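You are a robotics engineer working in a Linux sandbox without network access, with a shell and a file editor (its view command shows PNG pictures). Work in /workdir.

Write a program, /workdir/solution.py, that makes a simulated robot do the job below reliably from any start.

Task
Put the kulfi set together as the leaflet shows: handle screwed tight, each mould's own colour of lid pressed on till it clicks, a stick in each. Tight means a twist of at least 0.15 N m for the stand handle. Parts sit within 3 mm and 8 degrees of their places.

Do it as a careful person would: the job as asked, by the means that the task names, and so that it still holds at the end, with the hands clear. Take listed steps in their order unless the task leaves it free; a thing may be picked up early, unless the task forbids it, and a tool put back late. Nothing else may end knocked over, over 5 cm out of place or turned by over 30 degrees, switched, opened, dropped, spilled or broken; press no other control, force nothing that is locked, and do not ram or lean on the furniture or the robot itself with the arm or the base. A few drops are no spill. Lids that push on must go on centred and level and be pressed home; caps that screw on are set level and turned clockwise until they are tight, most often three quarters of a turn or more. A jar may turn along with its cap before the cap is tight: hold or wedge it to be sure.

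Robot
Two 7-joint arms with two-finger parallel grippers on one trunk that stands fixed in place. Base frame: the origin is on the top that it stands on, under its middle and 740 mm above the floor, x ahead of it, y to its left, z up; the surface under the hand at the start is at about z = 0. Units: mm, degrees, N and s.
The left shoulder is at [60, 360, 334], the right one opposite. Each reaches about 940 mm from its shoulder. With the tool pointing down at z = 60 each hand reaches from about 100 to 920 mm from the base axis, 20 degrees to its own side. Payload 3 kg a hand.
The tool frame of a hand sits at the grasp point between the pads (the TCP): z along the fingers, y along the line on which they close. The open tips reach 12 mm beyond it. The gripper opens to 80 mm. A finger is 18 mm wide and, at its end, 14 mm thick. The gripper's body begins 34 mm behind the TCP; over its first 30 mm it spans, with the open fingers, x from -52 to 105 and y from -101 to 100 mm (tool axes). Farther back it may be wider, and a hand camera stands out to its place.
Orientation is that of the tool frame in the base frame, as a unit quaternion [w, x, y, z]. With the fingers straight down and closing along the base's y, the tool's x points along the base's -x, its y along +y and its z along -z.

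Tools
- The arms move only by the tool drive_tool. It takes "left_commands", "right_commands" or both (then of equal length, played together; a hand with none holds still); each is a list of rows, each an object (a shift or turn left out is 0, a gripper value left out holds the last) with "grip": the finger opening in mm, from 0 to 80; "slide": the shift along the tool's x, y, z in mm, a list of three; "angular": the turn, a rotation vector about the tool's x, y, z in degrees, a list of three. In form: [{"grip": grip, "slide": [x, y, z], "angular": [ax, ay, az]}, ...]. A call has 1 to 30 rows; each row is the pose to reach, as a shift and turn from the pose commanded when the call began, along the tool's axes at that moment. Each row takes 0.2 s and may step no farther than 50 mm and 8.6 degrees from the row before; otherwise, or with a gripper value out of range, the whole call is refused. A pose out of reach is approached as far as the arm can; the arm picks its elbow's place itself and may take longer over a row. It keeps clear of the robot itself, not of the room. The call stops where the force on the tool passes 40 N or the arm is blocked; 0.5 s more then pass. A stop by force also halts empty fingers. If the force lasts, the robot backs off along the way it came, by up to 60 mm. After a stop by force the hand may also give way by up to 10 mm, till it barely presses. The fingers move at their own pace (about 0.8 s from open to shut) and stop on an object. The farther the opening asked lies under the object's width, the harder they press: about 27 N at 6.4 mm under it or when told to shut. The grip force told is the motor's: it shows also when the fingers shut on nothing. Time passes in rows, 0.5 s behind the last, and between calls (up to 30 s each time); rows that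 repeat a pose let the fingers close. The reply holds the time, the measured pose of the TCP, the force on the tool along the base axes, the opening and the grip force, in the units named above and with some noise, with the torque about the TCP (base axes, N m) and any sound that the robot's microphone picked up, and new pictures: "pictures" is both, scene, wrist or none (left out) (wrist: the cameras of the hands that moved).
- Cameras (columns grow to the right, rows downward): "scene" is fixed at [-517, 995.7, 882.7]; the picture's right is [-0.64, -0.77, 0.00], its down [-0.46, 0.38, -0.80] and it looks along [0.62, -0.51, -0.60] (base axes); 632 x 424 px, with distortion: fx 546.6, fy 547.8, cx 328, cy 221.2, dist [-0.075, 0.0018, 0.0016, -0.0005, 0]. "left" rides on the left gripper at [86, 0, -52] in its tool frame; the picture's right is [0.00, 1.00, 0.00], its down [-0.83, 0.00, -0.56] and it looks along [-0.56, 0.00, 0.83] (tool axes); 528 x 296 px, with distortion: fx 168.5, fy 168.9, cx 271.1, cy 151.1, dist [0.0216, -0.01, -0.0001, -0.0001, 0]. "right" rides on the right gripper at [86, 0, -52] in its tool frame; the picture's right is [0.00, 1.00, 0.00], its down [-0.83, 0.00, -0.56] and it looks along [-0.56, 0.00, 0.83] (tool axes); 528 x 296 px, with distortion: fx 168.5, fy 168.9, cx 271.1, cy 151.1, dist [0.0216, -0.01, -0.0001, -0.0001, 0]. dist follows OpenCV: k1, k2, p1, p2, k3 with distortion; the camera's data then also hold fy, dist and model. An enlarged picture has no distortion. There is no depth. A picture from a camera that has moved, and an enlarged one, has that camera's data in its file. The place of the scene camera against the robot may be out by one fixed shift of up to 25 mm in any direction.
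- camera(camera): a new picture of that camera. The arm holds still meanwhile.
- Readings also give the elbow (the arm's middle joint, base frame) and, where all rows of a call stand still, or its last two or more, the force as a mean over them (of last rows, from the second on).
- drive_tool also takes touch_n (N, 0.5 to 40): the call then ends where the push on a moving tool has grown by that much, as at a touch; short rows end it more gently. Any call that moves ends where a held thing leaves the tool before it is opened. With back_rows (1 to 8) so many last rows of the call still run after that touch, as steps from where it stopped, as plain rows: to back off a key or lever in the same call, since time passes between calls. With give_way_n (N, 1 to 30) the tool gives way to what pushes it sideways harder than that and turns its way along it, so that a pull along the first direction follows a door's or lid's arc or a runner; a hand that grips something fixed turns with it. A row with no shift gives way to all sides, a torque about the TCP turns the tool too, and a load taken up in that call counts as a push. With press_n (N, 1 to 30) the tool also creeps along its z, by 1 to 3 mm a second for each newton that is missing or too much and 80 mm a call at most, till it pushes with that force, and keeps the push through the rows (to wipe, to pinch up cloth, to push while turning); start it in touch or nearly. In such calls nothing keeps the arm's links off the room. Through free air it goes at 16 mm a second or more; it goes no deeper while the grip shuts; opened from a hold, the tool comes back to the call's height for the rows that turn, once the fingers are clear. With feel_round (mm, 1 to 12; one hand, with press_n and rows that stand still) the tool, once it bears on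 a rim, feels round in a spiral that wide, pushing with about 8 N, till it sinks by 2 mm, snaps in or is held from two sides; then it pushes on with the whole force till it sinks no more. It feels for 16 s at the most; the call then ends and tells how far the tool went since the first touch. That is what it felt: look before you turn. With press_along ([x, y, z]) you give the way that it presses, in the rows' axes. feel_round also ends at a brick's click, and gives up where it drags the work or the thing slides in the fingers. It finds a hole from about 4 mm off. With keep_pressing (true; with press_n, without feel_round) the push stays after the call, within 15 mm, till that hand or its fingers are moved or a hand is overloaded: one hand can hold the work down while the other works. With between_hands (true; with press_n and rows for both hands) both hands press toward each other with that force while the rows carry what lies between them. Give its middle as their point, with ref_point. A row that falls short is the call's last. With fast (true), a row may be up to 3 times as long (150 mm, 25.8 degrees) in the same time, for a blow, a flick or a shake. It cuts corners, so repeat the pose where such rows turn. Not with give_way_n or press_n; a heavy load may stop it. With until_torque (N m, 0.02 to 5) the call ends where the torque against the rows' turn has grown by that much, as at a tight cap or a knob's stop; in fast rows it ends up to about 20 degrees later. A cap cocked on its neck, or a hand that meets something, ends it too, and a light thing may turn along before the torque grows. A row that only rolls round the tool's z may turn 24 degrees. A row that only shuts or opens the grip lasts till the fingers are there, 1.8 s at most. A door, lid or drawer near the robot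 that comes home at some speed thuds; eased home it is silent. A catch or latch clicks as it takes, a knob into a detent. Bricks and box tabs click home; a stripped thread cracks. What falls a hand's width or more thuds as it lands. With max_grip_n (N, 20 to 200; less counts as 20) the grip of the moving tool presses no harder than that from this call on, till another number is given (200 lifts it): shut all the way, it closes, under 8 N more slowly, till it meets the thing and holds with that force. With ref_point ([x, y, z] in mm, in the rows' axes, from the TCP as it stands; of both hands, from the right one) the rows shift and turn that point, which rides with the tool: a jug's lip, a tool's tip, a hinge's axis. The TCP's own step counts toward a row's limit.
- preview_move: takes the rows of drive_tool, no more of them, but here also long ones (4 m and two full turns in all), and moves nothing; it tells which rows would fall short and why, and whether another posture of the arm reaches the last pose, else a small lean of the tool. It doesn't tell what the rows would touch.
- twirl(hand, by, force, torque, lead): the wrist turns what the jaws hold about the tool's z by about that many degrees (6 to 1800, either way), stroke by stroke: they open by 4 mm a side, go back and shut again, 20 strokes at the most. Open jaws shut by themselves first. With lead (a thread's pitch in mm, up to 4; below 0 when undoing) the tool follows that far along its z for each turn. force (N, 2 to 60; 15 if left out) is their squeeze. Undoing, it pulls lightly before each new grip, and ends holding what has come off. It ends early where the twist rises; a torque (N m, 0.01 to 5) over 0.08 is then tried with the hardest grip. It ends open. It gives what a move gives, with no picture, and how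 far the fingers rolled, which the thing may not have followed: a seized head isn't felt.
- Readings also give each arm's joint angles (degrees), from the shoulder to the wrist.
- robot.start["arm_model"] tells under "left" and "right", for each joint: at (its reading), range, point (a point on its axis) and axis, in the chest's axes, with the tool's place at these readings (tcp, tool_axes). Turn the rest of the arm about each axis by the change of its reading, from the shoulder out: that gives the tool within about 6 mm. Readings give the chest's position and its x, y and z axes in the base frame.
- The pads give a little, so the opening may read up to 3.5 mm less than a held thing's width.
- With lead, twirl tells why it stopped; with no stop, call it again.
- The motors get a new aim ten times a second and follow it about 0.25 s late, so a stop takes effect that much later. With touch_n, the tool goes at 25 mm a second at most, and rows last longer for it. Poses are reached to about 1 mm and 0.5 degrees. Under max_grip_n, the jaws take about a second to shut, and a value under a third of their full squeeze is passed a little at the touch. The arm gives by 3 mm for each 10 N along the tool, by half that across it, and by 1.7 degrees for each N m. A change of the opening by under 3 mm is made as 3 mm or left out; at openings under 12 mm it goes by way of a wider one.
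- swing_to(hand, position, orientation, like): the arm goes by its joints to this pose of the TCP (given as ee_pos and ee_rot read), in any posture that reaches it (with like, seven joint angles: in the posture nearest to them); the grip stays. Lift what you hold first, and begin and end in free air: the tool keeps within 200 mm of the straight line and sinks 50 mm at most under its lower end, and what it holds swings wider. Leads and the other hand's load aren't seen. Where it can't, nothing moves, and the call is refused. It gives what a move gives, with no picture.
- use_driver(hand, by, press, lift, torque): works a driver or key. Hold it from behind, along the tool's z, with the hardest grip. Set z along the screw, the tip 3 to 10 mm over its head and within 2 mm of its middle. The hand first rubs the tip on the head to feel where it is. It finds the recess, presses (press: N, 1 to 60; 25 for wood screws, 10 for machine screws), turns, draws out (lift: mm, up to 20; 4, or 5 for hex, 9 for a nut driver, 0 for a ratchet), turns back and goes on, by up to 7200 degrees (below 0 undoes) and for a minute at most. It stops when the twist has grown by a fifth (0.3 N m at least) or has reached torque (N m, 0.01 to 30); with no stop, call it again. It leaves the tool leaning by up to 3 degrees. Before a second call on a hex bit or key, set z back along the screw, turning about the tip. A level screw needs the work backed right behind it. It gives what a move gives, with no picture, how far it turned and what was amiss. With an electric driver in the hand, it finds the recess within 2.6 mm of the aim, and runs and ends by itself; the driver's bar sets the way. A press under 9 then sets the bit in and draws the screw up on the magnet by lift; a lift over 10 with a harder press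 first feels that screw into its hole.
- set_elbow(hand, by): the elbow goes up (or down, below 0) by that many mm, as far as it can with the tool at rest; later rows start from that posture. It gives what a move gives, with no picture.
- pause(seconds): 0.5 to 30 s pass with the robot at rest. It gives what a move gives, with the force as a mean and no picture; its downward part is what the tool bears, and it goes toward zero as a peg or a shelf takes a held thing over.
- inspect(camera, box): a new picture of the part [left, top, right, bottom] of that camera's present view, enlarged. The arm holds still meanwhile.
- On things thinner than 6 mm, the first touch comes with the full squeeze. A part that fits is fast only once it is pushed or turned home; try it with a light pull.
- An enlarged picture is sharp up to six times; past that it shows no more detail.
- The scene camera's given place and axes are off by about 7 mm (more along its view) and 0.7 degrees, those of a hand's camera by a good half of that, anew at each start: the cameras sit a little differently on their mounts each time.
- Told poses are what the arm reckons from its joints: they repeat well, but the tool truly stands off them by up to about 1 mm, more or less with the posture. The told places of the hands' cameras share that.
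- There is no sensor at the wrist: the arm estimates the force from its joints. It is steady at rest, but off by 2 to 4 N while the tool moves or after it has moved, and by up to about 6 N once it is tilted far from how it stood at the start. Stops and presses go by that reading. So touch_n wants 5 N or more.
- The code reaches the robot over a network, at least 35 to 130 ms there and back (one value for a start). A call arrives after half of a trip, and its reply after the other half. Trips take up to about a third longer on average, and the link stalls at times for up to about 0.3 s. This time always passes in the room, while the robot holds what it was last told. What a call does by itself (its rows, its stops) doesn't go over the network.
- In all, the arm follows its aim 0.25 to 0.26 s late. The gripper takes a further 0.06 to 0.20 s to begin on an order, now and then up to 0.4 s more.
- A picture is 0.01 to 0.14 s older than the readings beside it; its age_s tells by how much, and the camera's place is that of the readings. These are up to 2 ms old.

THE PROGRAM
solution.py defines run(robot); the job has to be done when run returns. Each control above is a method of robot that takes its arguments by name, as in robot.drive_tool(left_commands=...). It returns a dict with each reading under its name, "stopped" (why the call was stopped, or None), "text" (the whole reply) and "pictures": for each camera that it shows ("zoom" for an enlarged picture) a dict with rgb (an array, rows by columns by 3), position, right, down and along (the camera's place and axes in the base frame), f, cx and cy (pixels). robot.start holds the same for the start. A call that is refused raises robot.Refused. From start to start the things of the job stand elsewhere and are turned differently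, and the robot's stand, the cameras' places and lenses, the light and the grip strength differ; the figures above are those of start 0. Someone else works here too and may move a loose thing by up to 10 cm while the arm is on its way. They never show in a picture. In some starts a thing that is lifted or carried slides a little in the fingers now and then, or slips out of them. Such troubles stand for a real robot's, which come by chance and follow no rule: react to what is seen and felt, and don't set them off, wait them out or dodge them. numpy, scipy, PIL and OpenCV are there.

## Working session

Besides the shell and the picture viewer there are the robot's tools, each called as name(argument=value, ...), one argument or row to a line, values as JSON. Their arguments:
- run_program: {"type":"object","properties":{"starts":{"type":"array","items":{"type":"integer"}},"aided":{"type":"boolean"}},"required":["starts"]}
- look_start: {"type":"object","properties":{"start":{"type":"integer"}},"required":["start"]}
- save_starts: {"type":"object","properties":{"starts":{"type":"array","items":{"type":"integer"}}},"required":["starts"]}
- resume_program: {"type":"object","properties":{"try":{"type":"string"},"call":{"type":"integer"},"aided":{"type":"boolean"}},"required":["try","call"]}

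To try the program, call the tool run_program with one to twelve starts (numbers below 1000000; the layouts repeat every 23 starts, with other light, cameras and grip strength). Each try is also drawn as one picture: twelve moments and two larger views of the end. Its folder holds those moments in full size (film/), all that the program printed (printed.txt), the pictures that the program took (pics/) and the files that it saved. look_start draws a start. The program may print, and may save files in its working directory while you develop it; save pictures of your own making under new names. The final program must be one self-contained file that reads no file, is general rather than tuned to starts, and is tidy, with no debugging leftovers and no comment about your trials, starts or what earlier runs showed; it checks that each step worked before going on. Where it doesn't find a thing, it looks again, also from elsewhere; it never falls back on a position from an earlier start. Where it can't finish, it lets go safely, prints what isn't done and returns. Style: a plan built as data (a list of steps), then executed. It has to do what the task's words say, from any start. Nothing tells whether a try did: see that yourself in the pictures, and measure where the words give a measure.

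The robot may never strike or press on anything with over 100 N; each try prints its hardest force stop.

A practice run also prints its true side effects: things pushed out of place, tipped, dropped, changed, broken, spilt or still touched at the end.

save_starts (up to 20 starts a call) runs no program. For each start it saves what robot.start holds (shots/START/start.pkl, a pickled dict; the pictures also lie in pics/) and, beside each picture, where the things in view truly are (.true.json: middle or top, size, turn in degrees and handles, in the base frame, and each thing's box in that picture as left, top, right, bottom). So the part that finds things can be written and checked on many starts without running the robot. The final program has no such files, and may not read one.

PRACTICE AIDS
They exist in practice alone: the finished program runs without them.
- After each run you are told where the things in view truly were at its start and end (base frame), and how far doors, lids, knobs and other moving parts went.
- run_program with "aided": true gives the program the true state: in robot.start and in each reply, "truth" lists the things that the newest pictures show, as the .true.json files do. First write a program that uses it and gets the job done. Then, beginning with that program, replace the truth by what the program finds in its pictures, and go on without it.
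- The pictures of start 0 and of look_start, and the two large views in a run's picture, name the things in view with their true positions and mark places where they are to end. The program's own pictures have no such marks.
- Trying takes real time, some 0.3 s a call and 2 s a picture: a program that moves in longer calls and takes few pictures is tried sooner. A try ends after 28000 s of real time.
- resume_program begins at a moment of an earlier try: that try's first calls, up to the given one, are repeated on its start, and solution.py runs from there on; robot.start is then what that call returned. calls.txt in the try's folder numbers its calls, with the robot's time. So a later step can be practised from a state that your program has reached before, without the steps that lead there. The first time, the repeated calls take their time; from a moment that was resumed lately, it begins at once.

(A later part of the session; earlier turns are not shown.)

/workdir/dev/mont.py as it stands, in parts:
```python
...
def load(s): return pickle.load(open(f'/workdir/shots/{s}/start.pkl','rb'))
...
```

View /workdir/v/a.png

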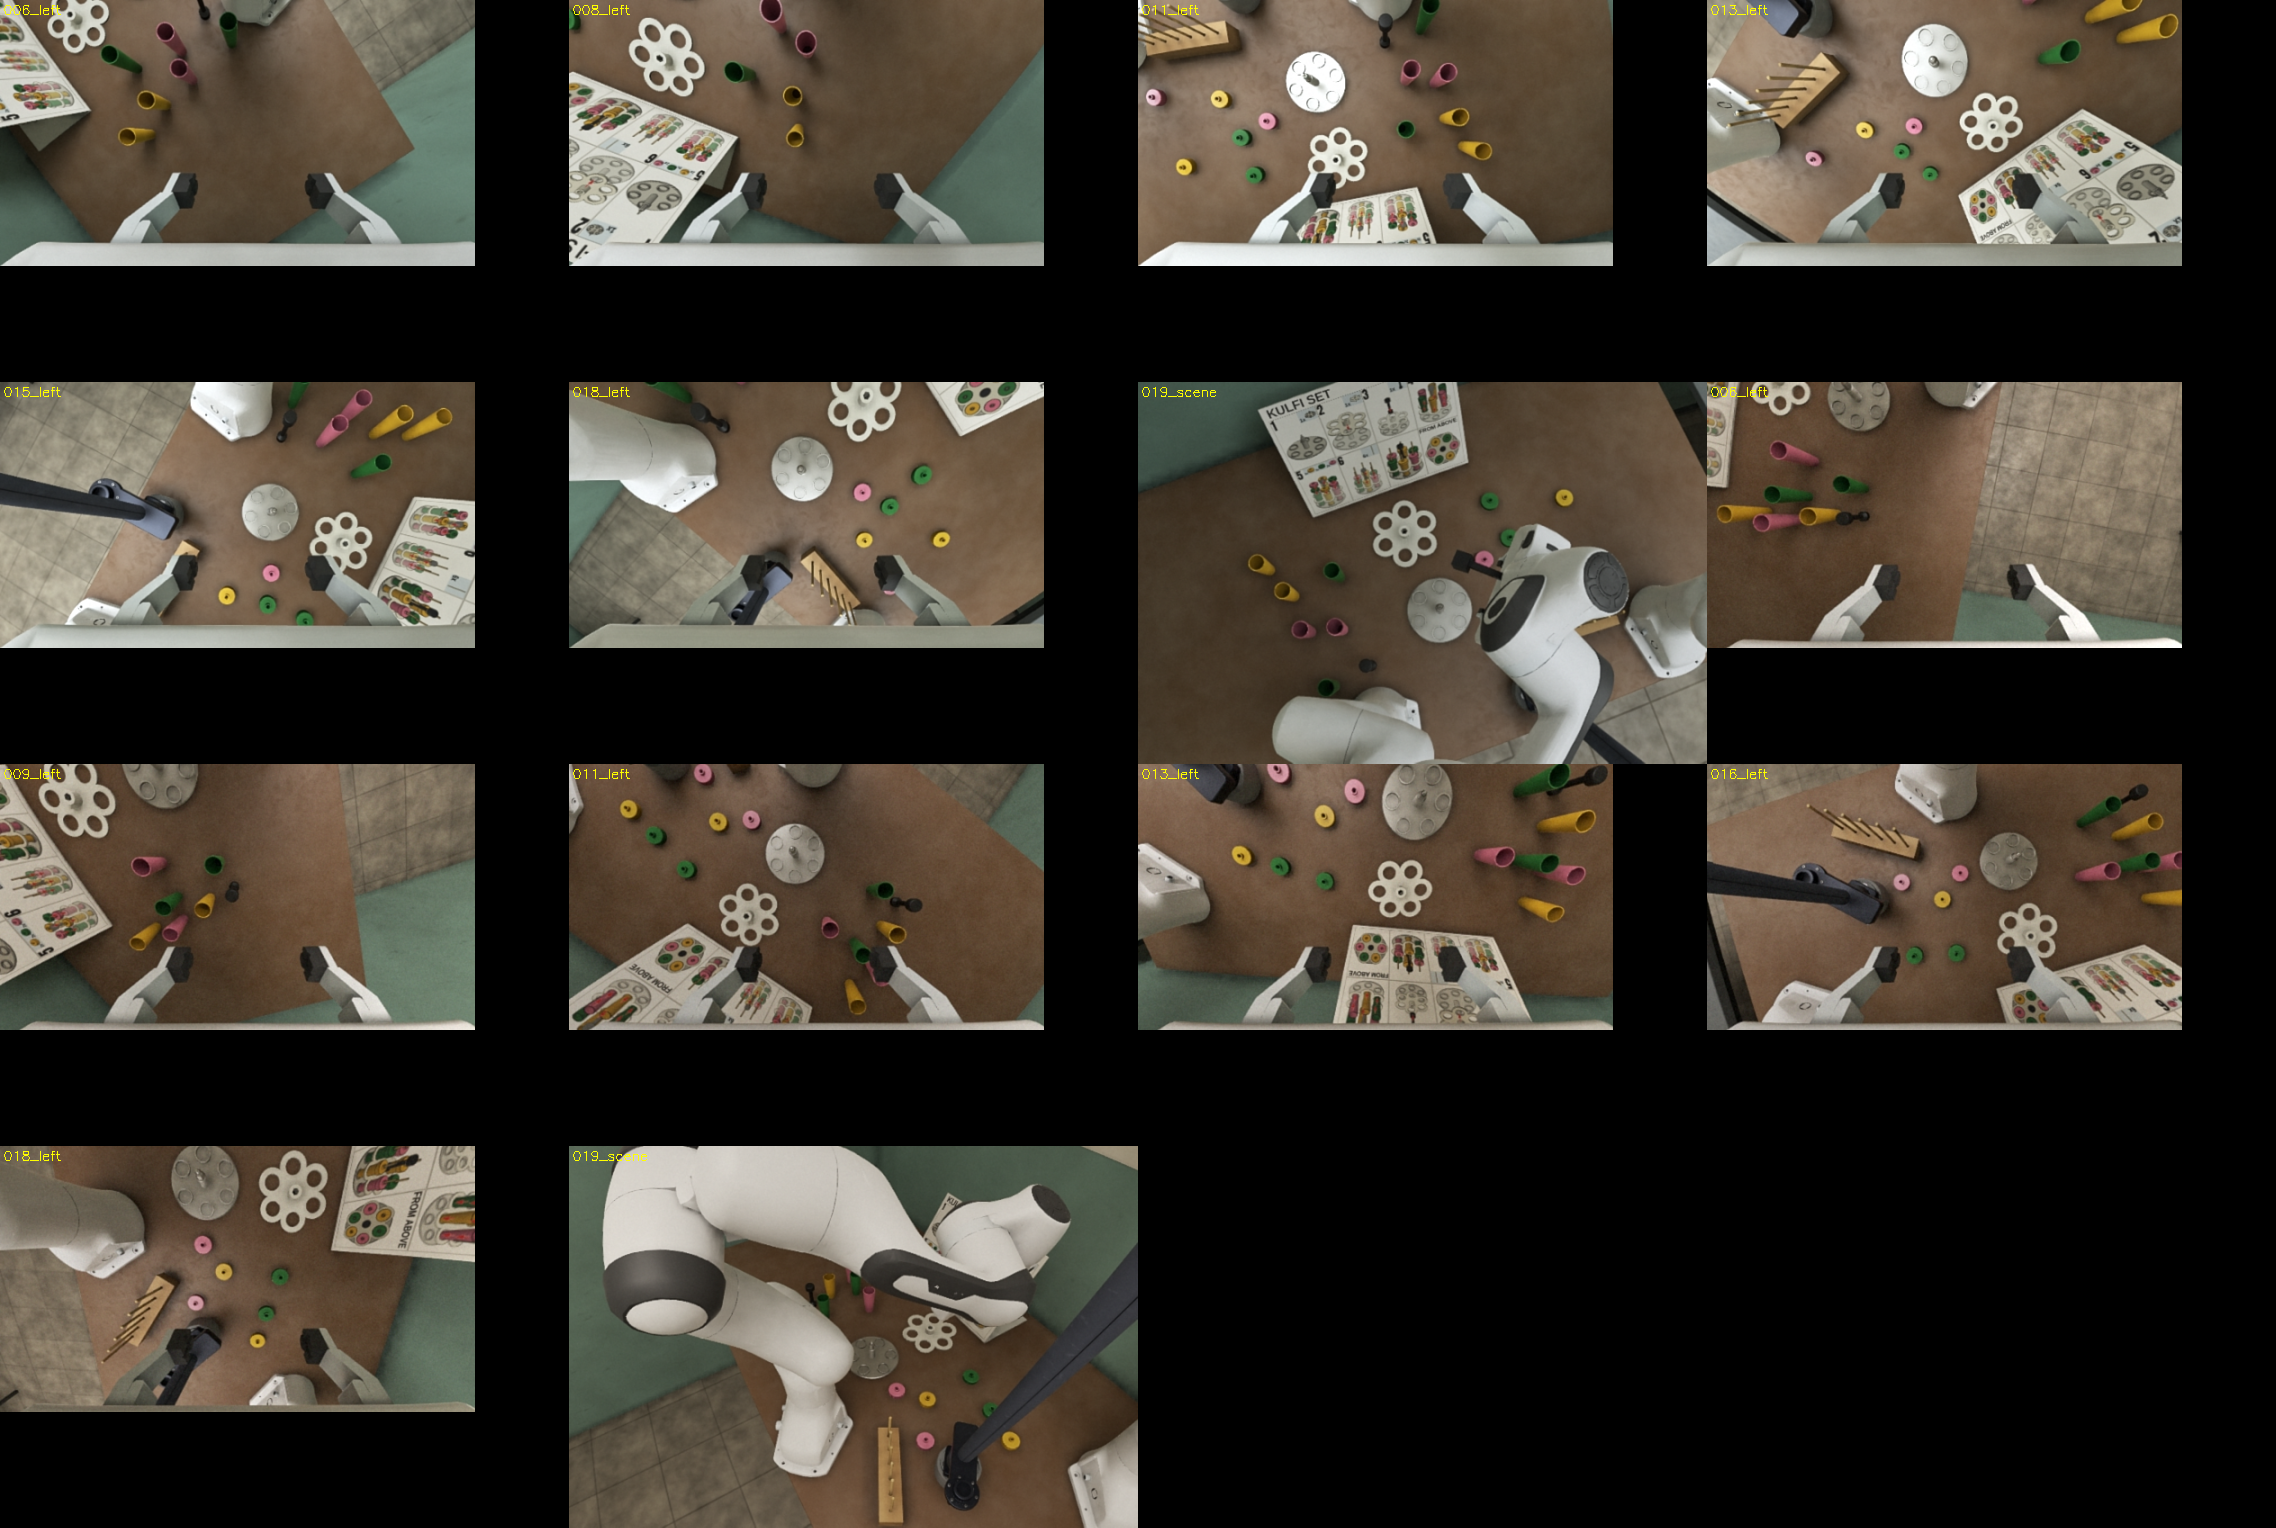

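```bash
cd /workdir; ls; ls dev runs; cat dev/lib0.py; cat dev/e10.py
```

```text
dev
pics
runs
shots
solution.py
start0
v
dev:
e1.py
e10.py
e2.py
e3.py
e4.py
e5.py
e6.py
e7.py
e8.py
e9.py
g1.py
g2.py
grid.py
h1.py
last
leaf.py
lib0.py
m19.pkl
mont.py
ranges.py
show
show2
vis0.py

runs:
002_start1
004_start19
005_start19
006_start19
007_start19
008_start19
009_start19
010_start19
011_start19
012_start19
013_start19
014_start19
015_start14
015_start2
import numpy as np, cv2, pickle, time
_log=open('log.txt','w')
def print(*a): _log.write(' '.join(str(x) for x in a)+'\n'); _log.flush()
from scipy.spatial.transform import Rotation as Rot
np.set_printoptions(precision=2,suppress=True,linewidth=200)
def q2R(q): return Rot.from_quat([q[1],q[2],q[3],q[0]]).as_matrix()
def R2q(R):
    x,y,z,w=Rot.from_matrix(R).as_quat(); return [float(w),float(x),float(y),float(z)]
def Rz(a): return Rot.from_euler('z',a,degrees=True).as_matrix()
def Ry(a): return Rot.from_euler('y',a,degrees=True).as_matrix()
DOWN=np.diag([-1.,1,-1])
def ori(yaw,tilt=0): return Rz(yaw)@DOWN@Ry(tilt)
class Arm:
    def __init__(s,robot,name):
        s.r=robot; s.n=name; s.take(robot.start); s.cp=s.p.copy(); s.cR=s.R.copy()
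    def take(s,r):
        s.last=r
        n=s.n; s.p=np.array(r[n+'_ee_pos'],float); s.R=q2R(r[n+'_ee_rot']); s.q=np.array(r[n+'_joint angles']); s.F=np.array(r[n+'_force']); s.gap=r[n+'_finger_gap']; s.T=np.array(r[n+'_wrist_torque'])
        return r
    def rows(s,p,R,step=40,astep=8,grip=None):
        d=s.cR.T@(np.array(p,float)-s.cp); w=Rot.from_matrix(s.cR.T@R).as_rotvec(degrees=True)
        n=int(max(1,np.ceil(np.linalg.norm(d)/step),np.ceil(np.linalg.norm(w)/astep)))
        rows=[dict(slide=(d*k/n).tolist(),angular=(w*k/n).tolist()) for k in range(1,n+1)]
        if grip is not None:
            for r in rows: r['grip']=grip
        return rows
    def drive(s,rows,**kw):
        r=s.take(s.r.drive_tool(**{s.n+'_commands':rows},**kw))
        s.cp=s.cp+s.cR@np.array(rows[-1].get('slide',[0,0,0.])); s.cR=s.cR@Rot.from_rotvec(rows[-1].get('angular',[0,0,0.]),degrees=True).as_matrix()
        if r['stopped'] or 'press_n' in kw or np.linalg.norm(s.cp-s.p)>4: s.sync()
        return r
    def sync(s): s.cp=s.p.copy(); s.cR=s.R.copy()
    def move(s,p,R=None,step=40,astep=8,grip=None,say=False,**kw):
        R=s.cR if R is None else R
        while True:
            rows=s.rows(p,R,step,astep,grip); r=s.drive(rows[:30],**kw)
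            if len(rows)<=30 or r['stopped']: break
        if say or r['stopped']: s.say(p,R)
        return r
    def say(s,p=None,R=None):
        e='' if p is None else f'err {s.p-np.array(p)} {Rot.from_matrix(s.R@R.T).as_rotvec(degrees=True)}'
        extra=[l for l in s.last['text'].split('\n') if not l.startswith(('time_s','left_','right_','chest'))]
        print(f"t={s.last['time_s']:.1f} {s.n} p={s.p} {e} F={s.F} T={s.T} gap={s.gap} gf={s.last[s.n+'_grasp_force']} q={np.round(s.q)} stop={str(s.last['stopped'])[:110]} {[e for e in extra if not e.startswith('stop')]}")
    def grip(s,g,**kw): return s.drive([dict(grip=g)],**kw)
    def swing(s,p,R,like=None):
        kw={} if like is None else dict(like=[float(x) for x in like])
        r=s.take(s.r.swing_to(hand=s.n,position=[float(x) for x in p],orientation=R2q(R),**kw)); s.cp=np.array(p,float); s.cR=R
        if r['stopped']: s.sync(); s.say()
        return r
def project(pic,P):
    v=np.atleast_2d(P)-pic['position']; z=v@pic['along']; x=v@pic['right']/z; y=v@pic['down']/z
    if 'dist' in pic:
        k1,k2,p1,p2,k3=pic['dist']; r2=x*x+y*y; g=1+k1*r2+k2*r2**2+k3*r2**3
        x,y=x*g+2*p1*x*y+p2*(r2+2*x*x),y*g+p1*(r2+2*y*y)+2*p2*x*y
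    return np.stack([pic['f']*x+pic['cx'],pic.get('fy',pic['f'])*y+pic['cy']],1)
def zoom_on(robot,cam,pic,P,rad):
    P=np.array(P,float); c=project(pic,P)[0]; h=pic['f']*rad/((P-pic['position'])@pic['along'])
    H,W=pic['rgb'].shape[:2]
    b=[max(0,c[0]-h),max(0,c[1]-h),min(W,c[0]+h),min(H,c[1]+h)]
    return robot.inspect(camera=cam,box=[int(round(x)) for x in b])['pictures']['zoom']

def nominal(arm,pic):
    A=np.array([[0,-.8274,-.5616],[1,0,0],[0,-.5616,.8274]]); C=arm.R@A
    return dict(pic,position=arm.p+arm.R@np.array([86,0,-52.]),right=C[:,0],down=C[:,1],along=C[:,2])
def snap(arm,P,rad): return zoom_on(arm.r,arm.n,nominal(arm,arm.r.start['pictures'][arm.n]),P,rad)
def tru(arm,name,near=None,show=True):
    r=arm.r.camera(camera=arm.n); T=r['truth']; T=T['things'] if isinstance(T,dict) else T
    T=[t for t in T if t['name']==name]
    if near is not None: T.sort(key=lambda t:np.hypot(t['centre'][0]-near[0],t['centre'][1]-near[1]))
    if not T: print('   truth: none',name); return None
    t=T[0]
    if show: print('   truth',name,t['centre'],'yaw',t['yaw'],'tilt',t['tilt'],t['foot_top_z'],{k:v for k,v in t.items() if k not in('name','centre','yaw','tilt','foot_top_z','size','box')})
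    return t
def V(*a): return np.array(a,float)
def scene(robot,P,rad): return zoom_on(robot,'scene',SC,P,rad)
SC=dict(position=V(181.3,-552.4,611.9),right=V(0.951,-0.3093,0),down=V(-0.1987,-0.611,-0.7663),along=V(0.237,0.7287,-0.6425),f=470.5,cx=328,cy=221,rgb=np.zeros((424,632,3)))
OFF=V(-.7,-.5,.9)
def run(robot):
    L=Arm(robot,'left'); Rr=Arm(robot,'right')
    S=V(60,-360,0); d=Rr.p-S; az=np.arctan2(d[1],d[0])
    Rr.move(Rr.p+V(0,0,430-Rr.p[2]),say=True)
    Rr.move(S+V(250*np.cos(.35),250*np.sin(.35),700),say=True)
    D=[]
    L.move([L.p[0],L.p[1],320])
    for az,r,rel,tilt in ((55,380,0,30),(25,400,0,15),(-10,380,0,30),(-40,400,0,15),(-62,340,0,35),(-62,340,-70,20)):
        p=V(60+r*np.cos(np.radians(az)),360+r*np.sin(np.radians(az)),320); R=ori(az+rel,tilt)
        L.move(p,R,say=True); x=robot.camera(camera='left'); D.append((x['pictures']['left'],L.p,L.R,L.q,x['truth']))
    x=robot.camera(camera='scene'); D.append((x['pictures']['scene'],L.p,L.R,L.q,x['truth']))
    pickle.dump(D,open('views.pkl','wb'))
```

```bash
cd /workdir; cat dev/vis0.py; cat dev/g1.py; cat dev/g2.py; cat dev/grid.py; cat dev/show dev/show2 dev/last
```

```text
import numpy as np, cv2, pickle
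from scipy.spatial.transform import Rotation as Rot
from scipy.optimize import least_squares
from scipy.ndimage import map_coordinates, gaussian_filter, gaussian_filter1d
np.set_printoptions(precision=2,suppress=True,linewidth=200)
def rv(v): return Rot.from_rotvec(v,degrees=True).as_matrix()
def cam(pic,m):
    C=np.stack([pic['right'],pic['down'],pic['along']],1)
    return pic['position']+C@m[:3], C@rv(m[3:])
def proj(pic,m,P):
    o,C=cam(pic,m); v=(P-o)@C
    return np.stack([pic['f']*v[:,0]/v[:,2]+pic['cx'],pic['f']*v[:,1]/v[:,2]+pic['cy']],1)
def circle(c,r,n=48):
    a=np.arange(n)*2*np.pi/n; d=np.stack([np.cos(a),np.sin(a),0*a],1)
    return np.array(c)+r*d, d
def search(img,uv,nr,reach,pol):
    s=np.arange(-reach,reach+.01,.5); Q=uv[:,None]+nr[:,None]*s[None,:,None]
    H,W=img.shape[:2]; ok=((Q[...,0]>1)&(Q[...,0]<W-2)&(Q[...,1]>1)&(Q[...,1]<H-2)).all(1)
    prof=np.stack([map_coordinates(img[...,k],[Q[...,1],Q[...,0]],order=1,mode='nearest') for k in range(img.shape[2])],-1)
    g=gaussian_filter1d(prof,1.5,axis=1,order=1)*2
    g=np.linalg.norm(g,axis=2) if pol==0 else -pol*g[...,0]
    k=g[:,1:-1].argmax(1)+1; i=np.arange(len(k)); a,b,c=g[i,k-1],g[i,k],g[i,k+1]
    ok&=(b>=a)&(b>=c)&(b>0)
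    return s[k]+.25*(a-c)/np.minimum(a-2*b+c,-1e-6), b, ok
def bundle(pics,model,x0,m0,freem,chan,pol=0,reaches=(12,8,5,4,3),thr=1.5,draw=None,prior=None):
    x=np.array(x0,float); m=np.array(m0,float); n=len(x)
    imgs=[chan(p['rgb']) for p in pics]
    for reach in reaches:
        obs=[]
        for p,img in zip(pics,imgs):
            P,T,N,v=model(x,cam(p,m)[0]); uv=proj(p,m,P); t=proj(p,m,P+.01*T)-uv; nr=np.stack([t[:,1],-t[:,0]],1); nr/=np.linalg.norm(nr,axis=1,keepdims=True)+1e-12
            nr*=np.sign(((proj(p,m,P+.01*N)-uv)*nr).sum(1))[:,None]
            s,b,ok=search(img,uv,nr,reach,pol); ok&=v&(b>thr)
            obs.append((ok,uv+nr*s[:,None],nr,v))
        def res(y,split=False):
            mm=y[n:] if freem else m; R=[]
            for p,(ok,q,nr,v) in zip(pics,obs):
                R.append((((proj(p,mm,model(y[:n],cam(p,mm)[0])[0])-q)*nr).sum(1))[ok])
            if split: return R
            if prior: R.append(prior(y[:n]))
            return np.concatenate(R)
        y=least_squares(res,np.r_[x,m] if freem else x,loss='cauchy',f_scale=reach/5).x; x=y[:n]; m=y[n:] if freem else m
    print('med px',np.array([np.median(abs(r)) for r in res(y,True) if len(r)]),[len(r) for r in res(y,True)])
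    if draw:
        ims=[]
        for p,(ok,q,nr,v) in zip(pics,obs):
            im=cv2.resize(p['rgb'][...,::-1],None,fx=1.5,fy=1.5,interpolation=cv2.INTER_CUBIC); uv=proj(p,m,model(x,cam(p,m)[0])[0])
            for u,o in zip(uv[v],ok[v]): cv2.circle(im,(int(round(u[0]*1.5+.25)),int(round(u[1]*1.5+.25))),1,(0,255,255) if o else (0,0,255),-1)
            ims.append(im)
        ims=(ims+[ims[0]*0]*4)[:4]; cv2.imwrite(draw,np.vstack([np.hstack(ims[:2]),np.hstack(ims[2:])]))
    return x,m
lum=lambda rgb: gaussian_filter(rgb.astype(float).mean(2),.7)[...,None]
col=lambda rgb: gaussian_filter(rgb.astype(float),(1,1,0))
def tang(d): return np.stack([-d[:,1],d[:,0],0*d[:,0]],1)
def cat(L): return [np.concatenate([l[k] for l in L]) for k in range(4)]
from vis0 import *
D=pickle.load(open('/workdir/runs/008_start19/views.pkl','rb'))
def holder(x,eye):
    cx,cy,yaw,z,R,ri,ro=x; L=[]; cs=[np.array([cx+R*np.cos(np.radians(yaw+60*k)),cy+R*np.sin(np.radians(yaw+60*k)),z]) for k in range(6)]
    for k,c in enumerate(cs):
        P,d=circle(c,ri,24); L.append((P,tang(d),-d,(((eye-P)*-d).sum(1)<0)))
        P,d=circle(c,ro,36); v=((eye-P)*d).sum(1)<0
        v&=(d@(c-[cx,cy,z]))/R>-.1
        L.append((P,tang(d),d,v))
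    return cat(L)
pics=[v[0] for v in D['holder']]
for yaw in (-69,):
    x,m=bundle(pics,holder,[456,126,yaw,4,56,17,30],np.zeros(6),True,lum,1,reaches=(16,12,8,5,4,3),draw='/workdir/v/a.png'); print(x,m)
for i in range(7):
    print(bundle(pics[i:i+1],lambda y,e:holder(np.r_[y,x[4:]],e),x[:4],m,False,lum,1,reaches=(4,3))[0])
from vis0 import *
exec(open('g1.py').read().split('pics=[')[0])
pics=[v[0] for v in D['holder']]
x,m=bundle(pics,lambda y,e:holder(np.r_[y[:4],56,y[4:]],e),[456,126,-69,4,17,30],np.zeros(6),True,lum,1,reaches=(16,12,8,5,4,3)); print(x,m)
def facing(P,d,eye): return ((eye-P)*d).sum(1)>0
def sides(c,r0,z0,r1,z1,eye,n=10):
    L=[]; e=eye-np.array([c[0],c[1],0]); k=(r1-r0)/(z1-z0); h=np.hypot(e[0],e[1]); q=(r0+k*(e[2]-z0))/h
    for sg in (1,-1):
        a=np.arctan2(e[1],e[0])+sg*np.arccos(np.clip(q,-1,1)); d=np.array([np.cos(a),np.sin(a),0]); t=np.linspace(.15,.85,n)[:,None]
        A=np.array([c[0],c[1],z0])+r0*d; B=np.array([c[0],c[1],z1])+r1*d
        L.append((A+t*(B-A),np.tile(B-A,(n,1))/np.linalg.norm(B-A),np.tile(d,(n,1)),np.full(n,abs(q)<.9)))
    return L
def ring(c,z,r,eye,which,n=48):
    P,d=circle([c[0],c[1],z],r,n); f=facing(P,d,eye)
    return (P,tang(d),d,{'all':f|~f,'near':f,'far':~f}[which])
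def lid(x,eye):
    c=x[:2]; r,z1,z0,rb,zb,rh=x[2:]
    return cat([ring(c,z1,r,eye,'far'),ring(c,z0,r,eye,'near'),ring(c,zb,rb,eye,'all'),ring(c,zb,rh,eye,'all')]+sides(c,r,z0,r,z1,eye,4))
print('lid',bundle([v[0] for v in D['lid']],lid,[304,-21,22.5,12.5,0,7,19,5.2],m,False,col,0,reaches=(8,5,4,3),thr=.6,draw='/workdir/v/a.png')[0])
def mould(x,eye):
    c=x[:2]; r,z,ri,r0=x[2:]
    return cat([ring(c,z,r,eye,'far'),ring(c,z,ri,eye,'all')]+sides(c,r0,0,r,z,eye))
print('mould',bundle([v[0] for v in D['mould']],mould,[385,394,19,85,17.3,13],m,False,col,0,reaches=(5,4,3),thr=.6)[0])
def base(x,eye):
    c=x[:2]; yaw,r,z,ro,zr=x[2:]; L=[ring(c,z,r,eye,'all',72)]
    for k in range(6): L.append(ring(c+56*np.array([np.cos(np.radians(yaw+60*k)),np.sin(np.radians(yaw+60*k))]),zr,ro,eye,'far',24))
    return cat(L)
print('base',bundle([v[0] for v in D['base']],base,[229,209,-78,79,3,17.5,8],m,False,col,0,reaches=(6,4,3,2),thr=.6,draw='/workdir/v/b.png')[0])
def hub(x,eye):
    c=x[:2]; r,z,rh,yaw=x[2:]; L=[ring(c,z,r,eye,'all')]
    for k in range(6):
        a=np.radians(yaw+60*k); d=np.array([[np.cos(a),np.sin(a),0]]*4); t=tang(d); L.append((np.r_[c,z]+rh*d+t*np.array([-2,-.7,.7,2])[:,None],t,d,np.ones(4,bool)))
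    return cat(L)
print('hub',bundle([v[0] for v in D['holder']],hub,[455.2,125.3,13,22,6.3,-68+30],m,False,col,0,reaches=(5,4,3),thr=.6)[0])
print('hub',bundle([v[0] for v in D['holder']],hub,[455.2,125.3,13,22,6.3,-68],m,False,col,0,reaches=(5,4,3),thr=.6)[0])
pickle.dump(m,open('m19.pkl','wb'))
# side view measuring: radius/height profile through rectification on the vertical plane through the axis
def side(pic,m,c,zr,rr,s=8):
    o,C=cam(pic,m); e=o[:2]-c; e/=np.linalg.norm(e); t=np.array([-e[1],e[0]])
    Z,U=np.meshgrid(np.arange(zr[1],zr[0],-1/s),np.arange(-rr,rr,1/s),indexing='ij')
    P=np.stack([c[0]+U*t[0],c[1]+U*t[1],Z],-1).reshape(-1,3); uv=proj(pic,m,P).reshape(*Z.shape,2).astype(np.float32)
    im=cv2.remap(pic['rgb'][...,::-1].copy(),uv[...,0],uv[...,1],cv2.INTER_CUBIC); im=(255*(im/255.)**.7).astype(np.uint8)
    for z in range(0,zr[1],5):
        y=int((zr[1]-z)*s); cv2.line(im,(0,y),(30 if z%10 else 60,y),(0,255,255),1)
        if z%10==0: cv2.putText(im,str(z),(0,y-2),0,.5,(0,255,255),1)
    for u in range(-15,16,5): cv2.line(im,(int((u+rr)*s),0),(int((u+rr)*s),20),(0,255,255),1)
    return im
import json
def jp(n):
    p=json.load(open(f'/workdir/runs/005_start19/pics/{n}_zoom.json')); p={k:np.array(v) if isinstance(v,list) else v for k,v in p.items()}; p['rgb']=cv2.imread(f'/workdir/runs/005_start19/pics/{n}_zoom.png')[...,::-1]; return p
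cv2.imwrite('/workdir/v/c.png',np.hstack([side(jp('005'),np.zeros(6),np.array([229,209.]),(-15,105),28),side(jp('009'),np.zeros(6),np.array([201,410.]),(-15,105),28),side(D['post'][4][0],m,np.array([228.3,208.6]),(-15,105),25)]))
import sys, cv2, numpy as np
# grid.py out cols scale files...
out,cols,sc=sys.argv[1],int(sys.argv[2]),float(sys.argv[3]); fs=sys.argv[4:]
ims=[]
for f in fs:
    im=cv2.imread(f); im=cv2.resize(im,None,fx=sc,fy=sc,interpolation=cv2.INTER_CUBIC if sc>1 else cv2.INTER_AREA)
    cv2.putText(im,f.split('/')[-1][:-4],(3,14),0,0.45,(0,255,255),1); ims.append(im)
h=max(i.shape[0] for i in ims); w=max(i.shape[1] for i in ims)
rows=-(-len(ims)//cols); M=np.zeros((rows*h,cols*w,3),np.uint8)
for k,i in enumerate(ims): M[k//cols*h:k//cols*h+i.shape[0],k%cols*w:k%cols*w+i.shape[1]]=i
cv2.imwrite(out,M)
#!/bin/bash
d=$(/workdir/dev/last); sed -E 's/"left joints allow[^"]*",? ?//' $d/log.txt | cut -c1-${1:-420}; tail -1 $d/calls.txt; echo $d
#!/bin/bash
/workdir/dev/show 300 | sed -E 's/tilt 0 //; s/ \{\}//; s/left p=//; s/stop=None \[\]//; s/   truth//; s/ +/ /g; s/\.0([],])/\1/g; s/ q=\[[^]]*\]//; s/\(left hand\)//; s/; the comm.*//' | awk '/^t=/{printf "\n%s",$0;next}{printf " | %s",$0}' | sed 's/stand handle/H/; s/kulfi stand base/B/'
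ls -d /workdir/runs/* | tail -1
```

```bash
cd /workdir; ls runs/015_start14 runs/015_start14/pics; python3 dev/grid.py v/a.png 3 1 runs/015_start14/pics/*left.png; python3 - <<'E'
import json
t=json.load(open('/workdir/shots/14/pics/000_scene.true.json')) if False else None
E
ls shots/14 shots/14/pics; cat runs/015_start14/log.txt | cut -c1-250
```

```text
runs/015_start14:
calls.txt
film
film.png
log.txt
pics
printed.txt
solution.py
views.pkl

runs/015_start14/pics:
000_left.json
000_left.png
000_right.json
000_right.png
000_scene.json
000_scene.png
006_left.json
006_left.png
008_left.json
008_left.png
011_left.json
011_left.png
013_left.json
013_left.png
015_left.json
015_left.png
018_left.json
018_left.png
019_scene.json
019_scene.png
shots/14:
pics
start.pkl

shots/14/pics:
000_left.json
000_left.png
000_left.true.json
000_right.json
000_right.png
000_right.true.json
000_scene.json
000_scene.png
000_scene.true.json
t=0.9 right p=[644.6 -20.9 430. ] err [-0.8 -0.4  0. ] [ 0.   -0.11  0.  ] F=[ 1.2 -0.2  0.1] T=[-0.04 -0.01  0.01] gap=80.0 gf=0.2 q=[27. 23.  4. 73. -2. 84. 31.] stop=None ["right joints allow a turn about the tool's z of: [90.0, -250.0]"]
t=4.8 right p=[ 295.2 -274.2  699.9] err [ 0.36  0.08 -0.1 ] [0. 0. 0.] F=[-0.4 -1.6 -0.9] T=[0.07 0.02 0.13] gap=80.0 gf=0.1 q=[ 23. -37.  -1.  95.  -1. 121.  22.] stop=None ["right joints allow a turn about the tool's z of: [230.0, -330.0]"]
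t=7.7 left p=[277.5 671.5 320. ] err [-0.46  0.22  0.  ] [ 0.02 -0.03  0.26] F=[-1.  -2.3  0.4] T=[0.33 0.01 0.09] gap=80.0 gf=0.1 q=[-44.  -9. -11. 128.  -1.  91.   1.] stop=None ["left joints allow a turn about the tool's z of: [210.0, -120.0]"]
t=9.7 left p=[422.  528.7 320. ] err [-0.52 -0.35  0.  ] [-0.13  0.15 -0.06] F=[-0.2 -1.4  0.6] T=[ 0.23 -0.01 -0.07] gap=80.0 gf=0.0 q=[-29. -16.   3. 135.   1.  76.  -1.] stop=None ["left joints allow a turn about the tool's z of: [210.0, -120.0]"]
t=12.3 left p=[434.3 294.3 320.3] err [0.07 0.29 0.3 ] [ 0.06 -0.23  0.12] F=[-1.5 -1.3  0.7] T=[ 0.21  0.06 -0.13] gap=80.0 gf=0.0 q=[-11. -10.  20. 128.   2.  91.  -2.] stop=None ["left joints allow a turn about the tool's z of: [210.0, -120.0]"]
t=14.1 left p=[365.2 103.  320. ] err [-1.22  0.12  0.  ] [0.05 0.02 0.02] F=[-0.3 -1.5  1.5] T=[ 0.05  0.07 -0.12] gap=80.0 gf=0.0 q=[  3. -19.  35. 135.  10.  76.  -9.] stop=None ["left joints allow a turn about the tool's z of: [210.0, -160.0]"]
t=16.2 left p=[219.3  59.9 320.1] err [-0.32  0.1   0.1 ] [ 0.   -0.25 -0.02] F=[ 0.6 -2.   0.7] T=[-0.03  0.17  0.03] gap=80.0 gf=0.1 q=[ 13. -18.  46. 132.   8.  96. -10.] stop=None ["left joints allow a turn about the tool's z of: [200.0, -160.0]"
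t=18.6 left p=[219.1  59.8 320. ] err [-0.52  0.    0.  ] [-0.24 -0.12 -0.27] F=[-0.3  0.7  2. ] T=[-0.12  0.1  -0.39] gap=80.0 gf=0.1 q=[ 35. -38.  34. 151.   1.  68. -71.] stop=None ["left joints allow a turn about the tool's z of: [160.0, -190.0]"
```

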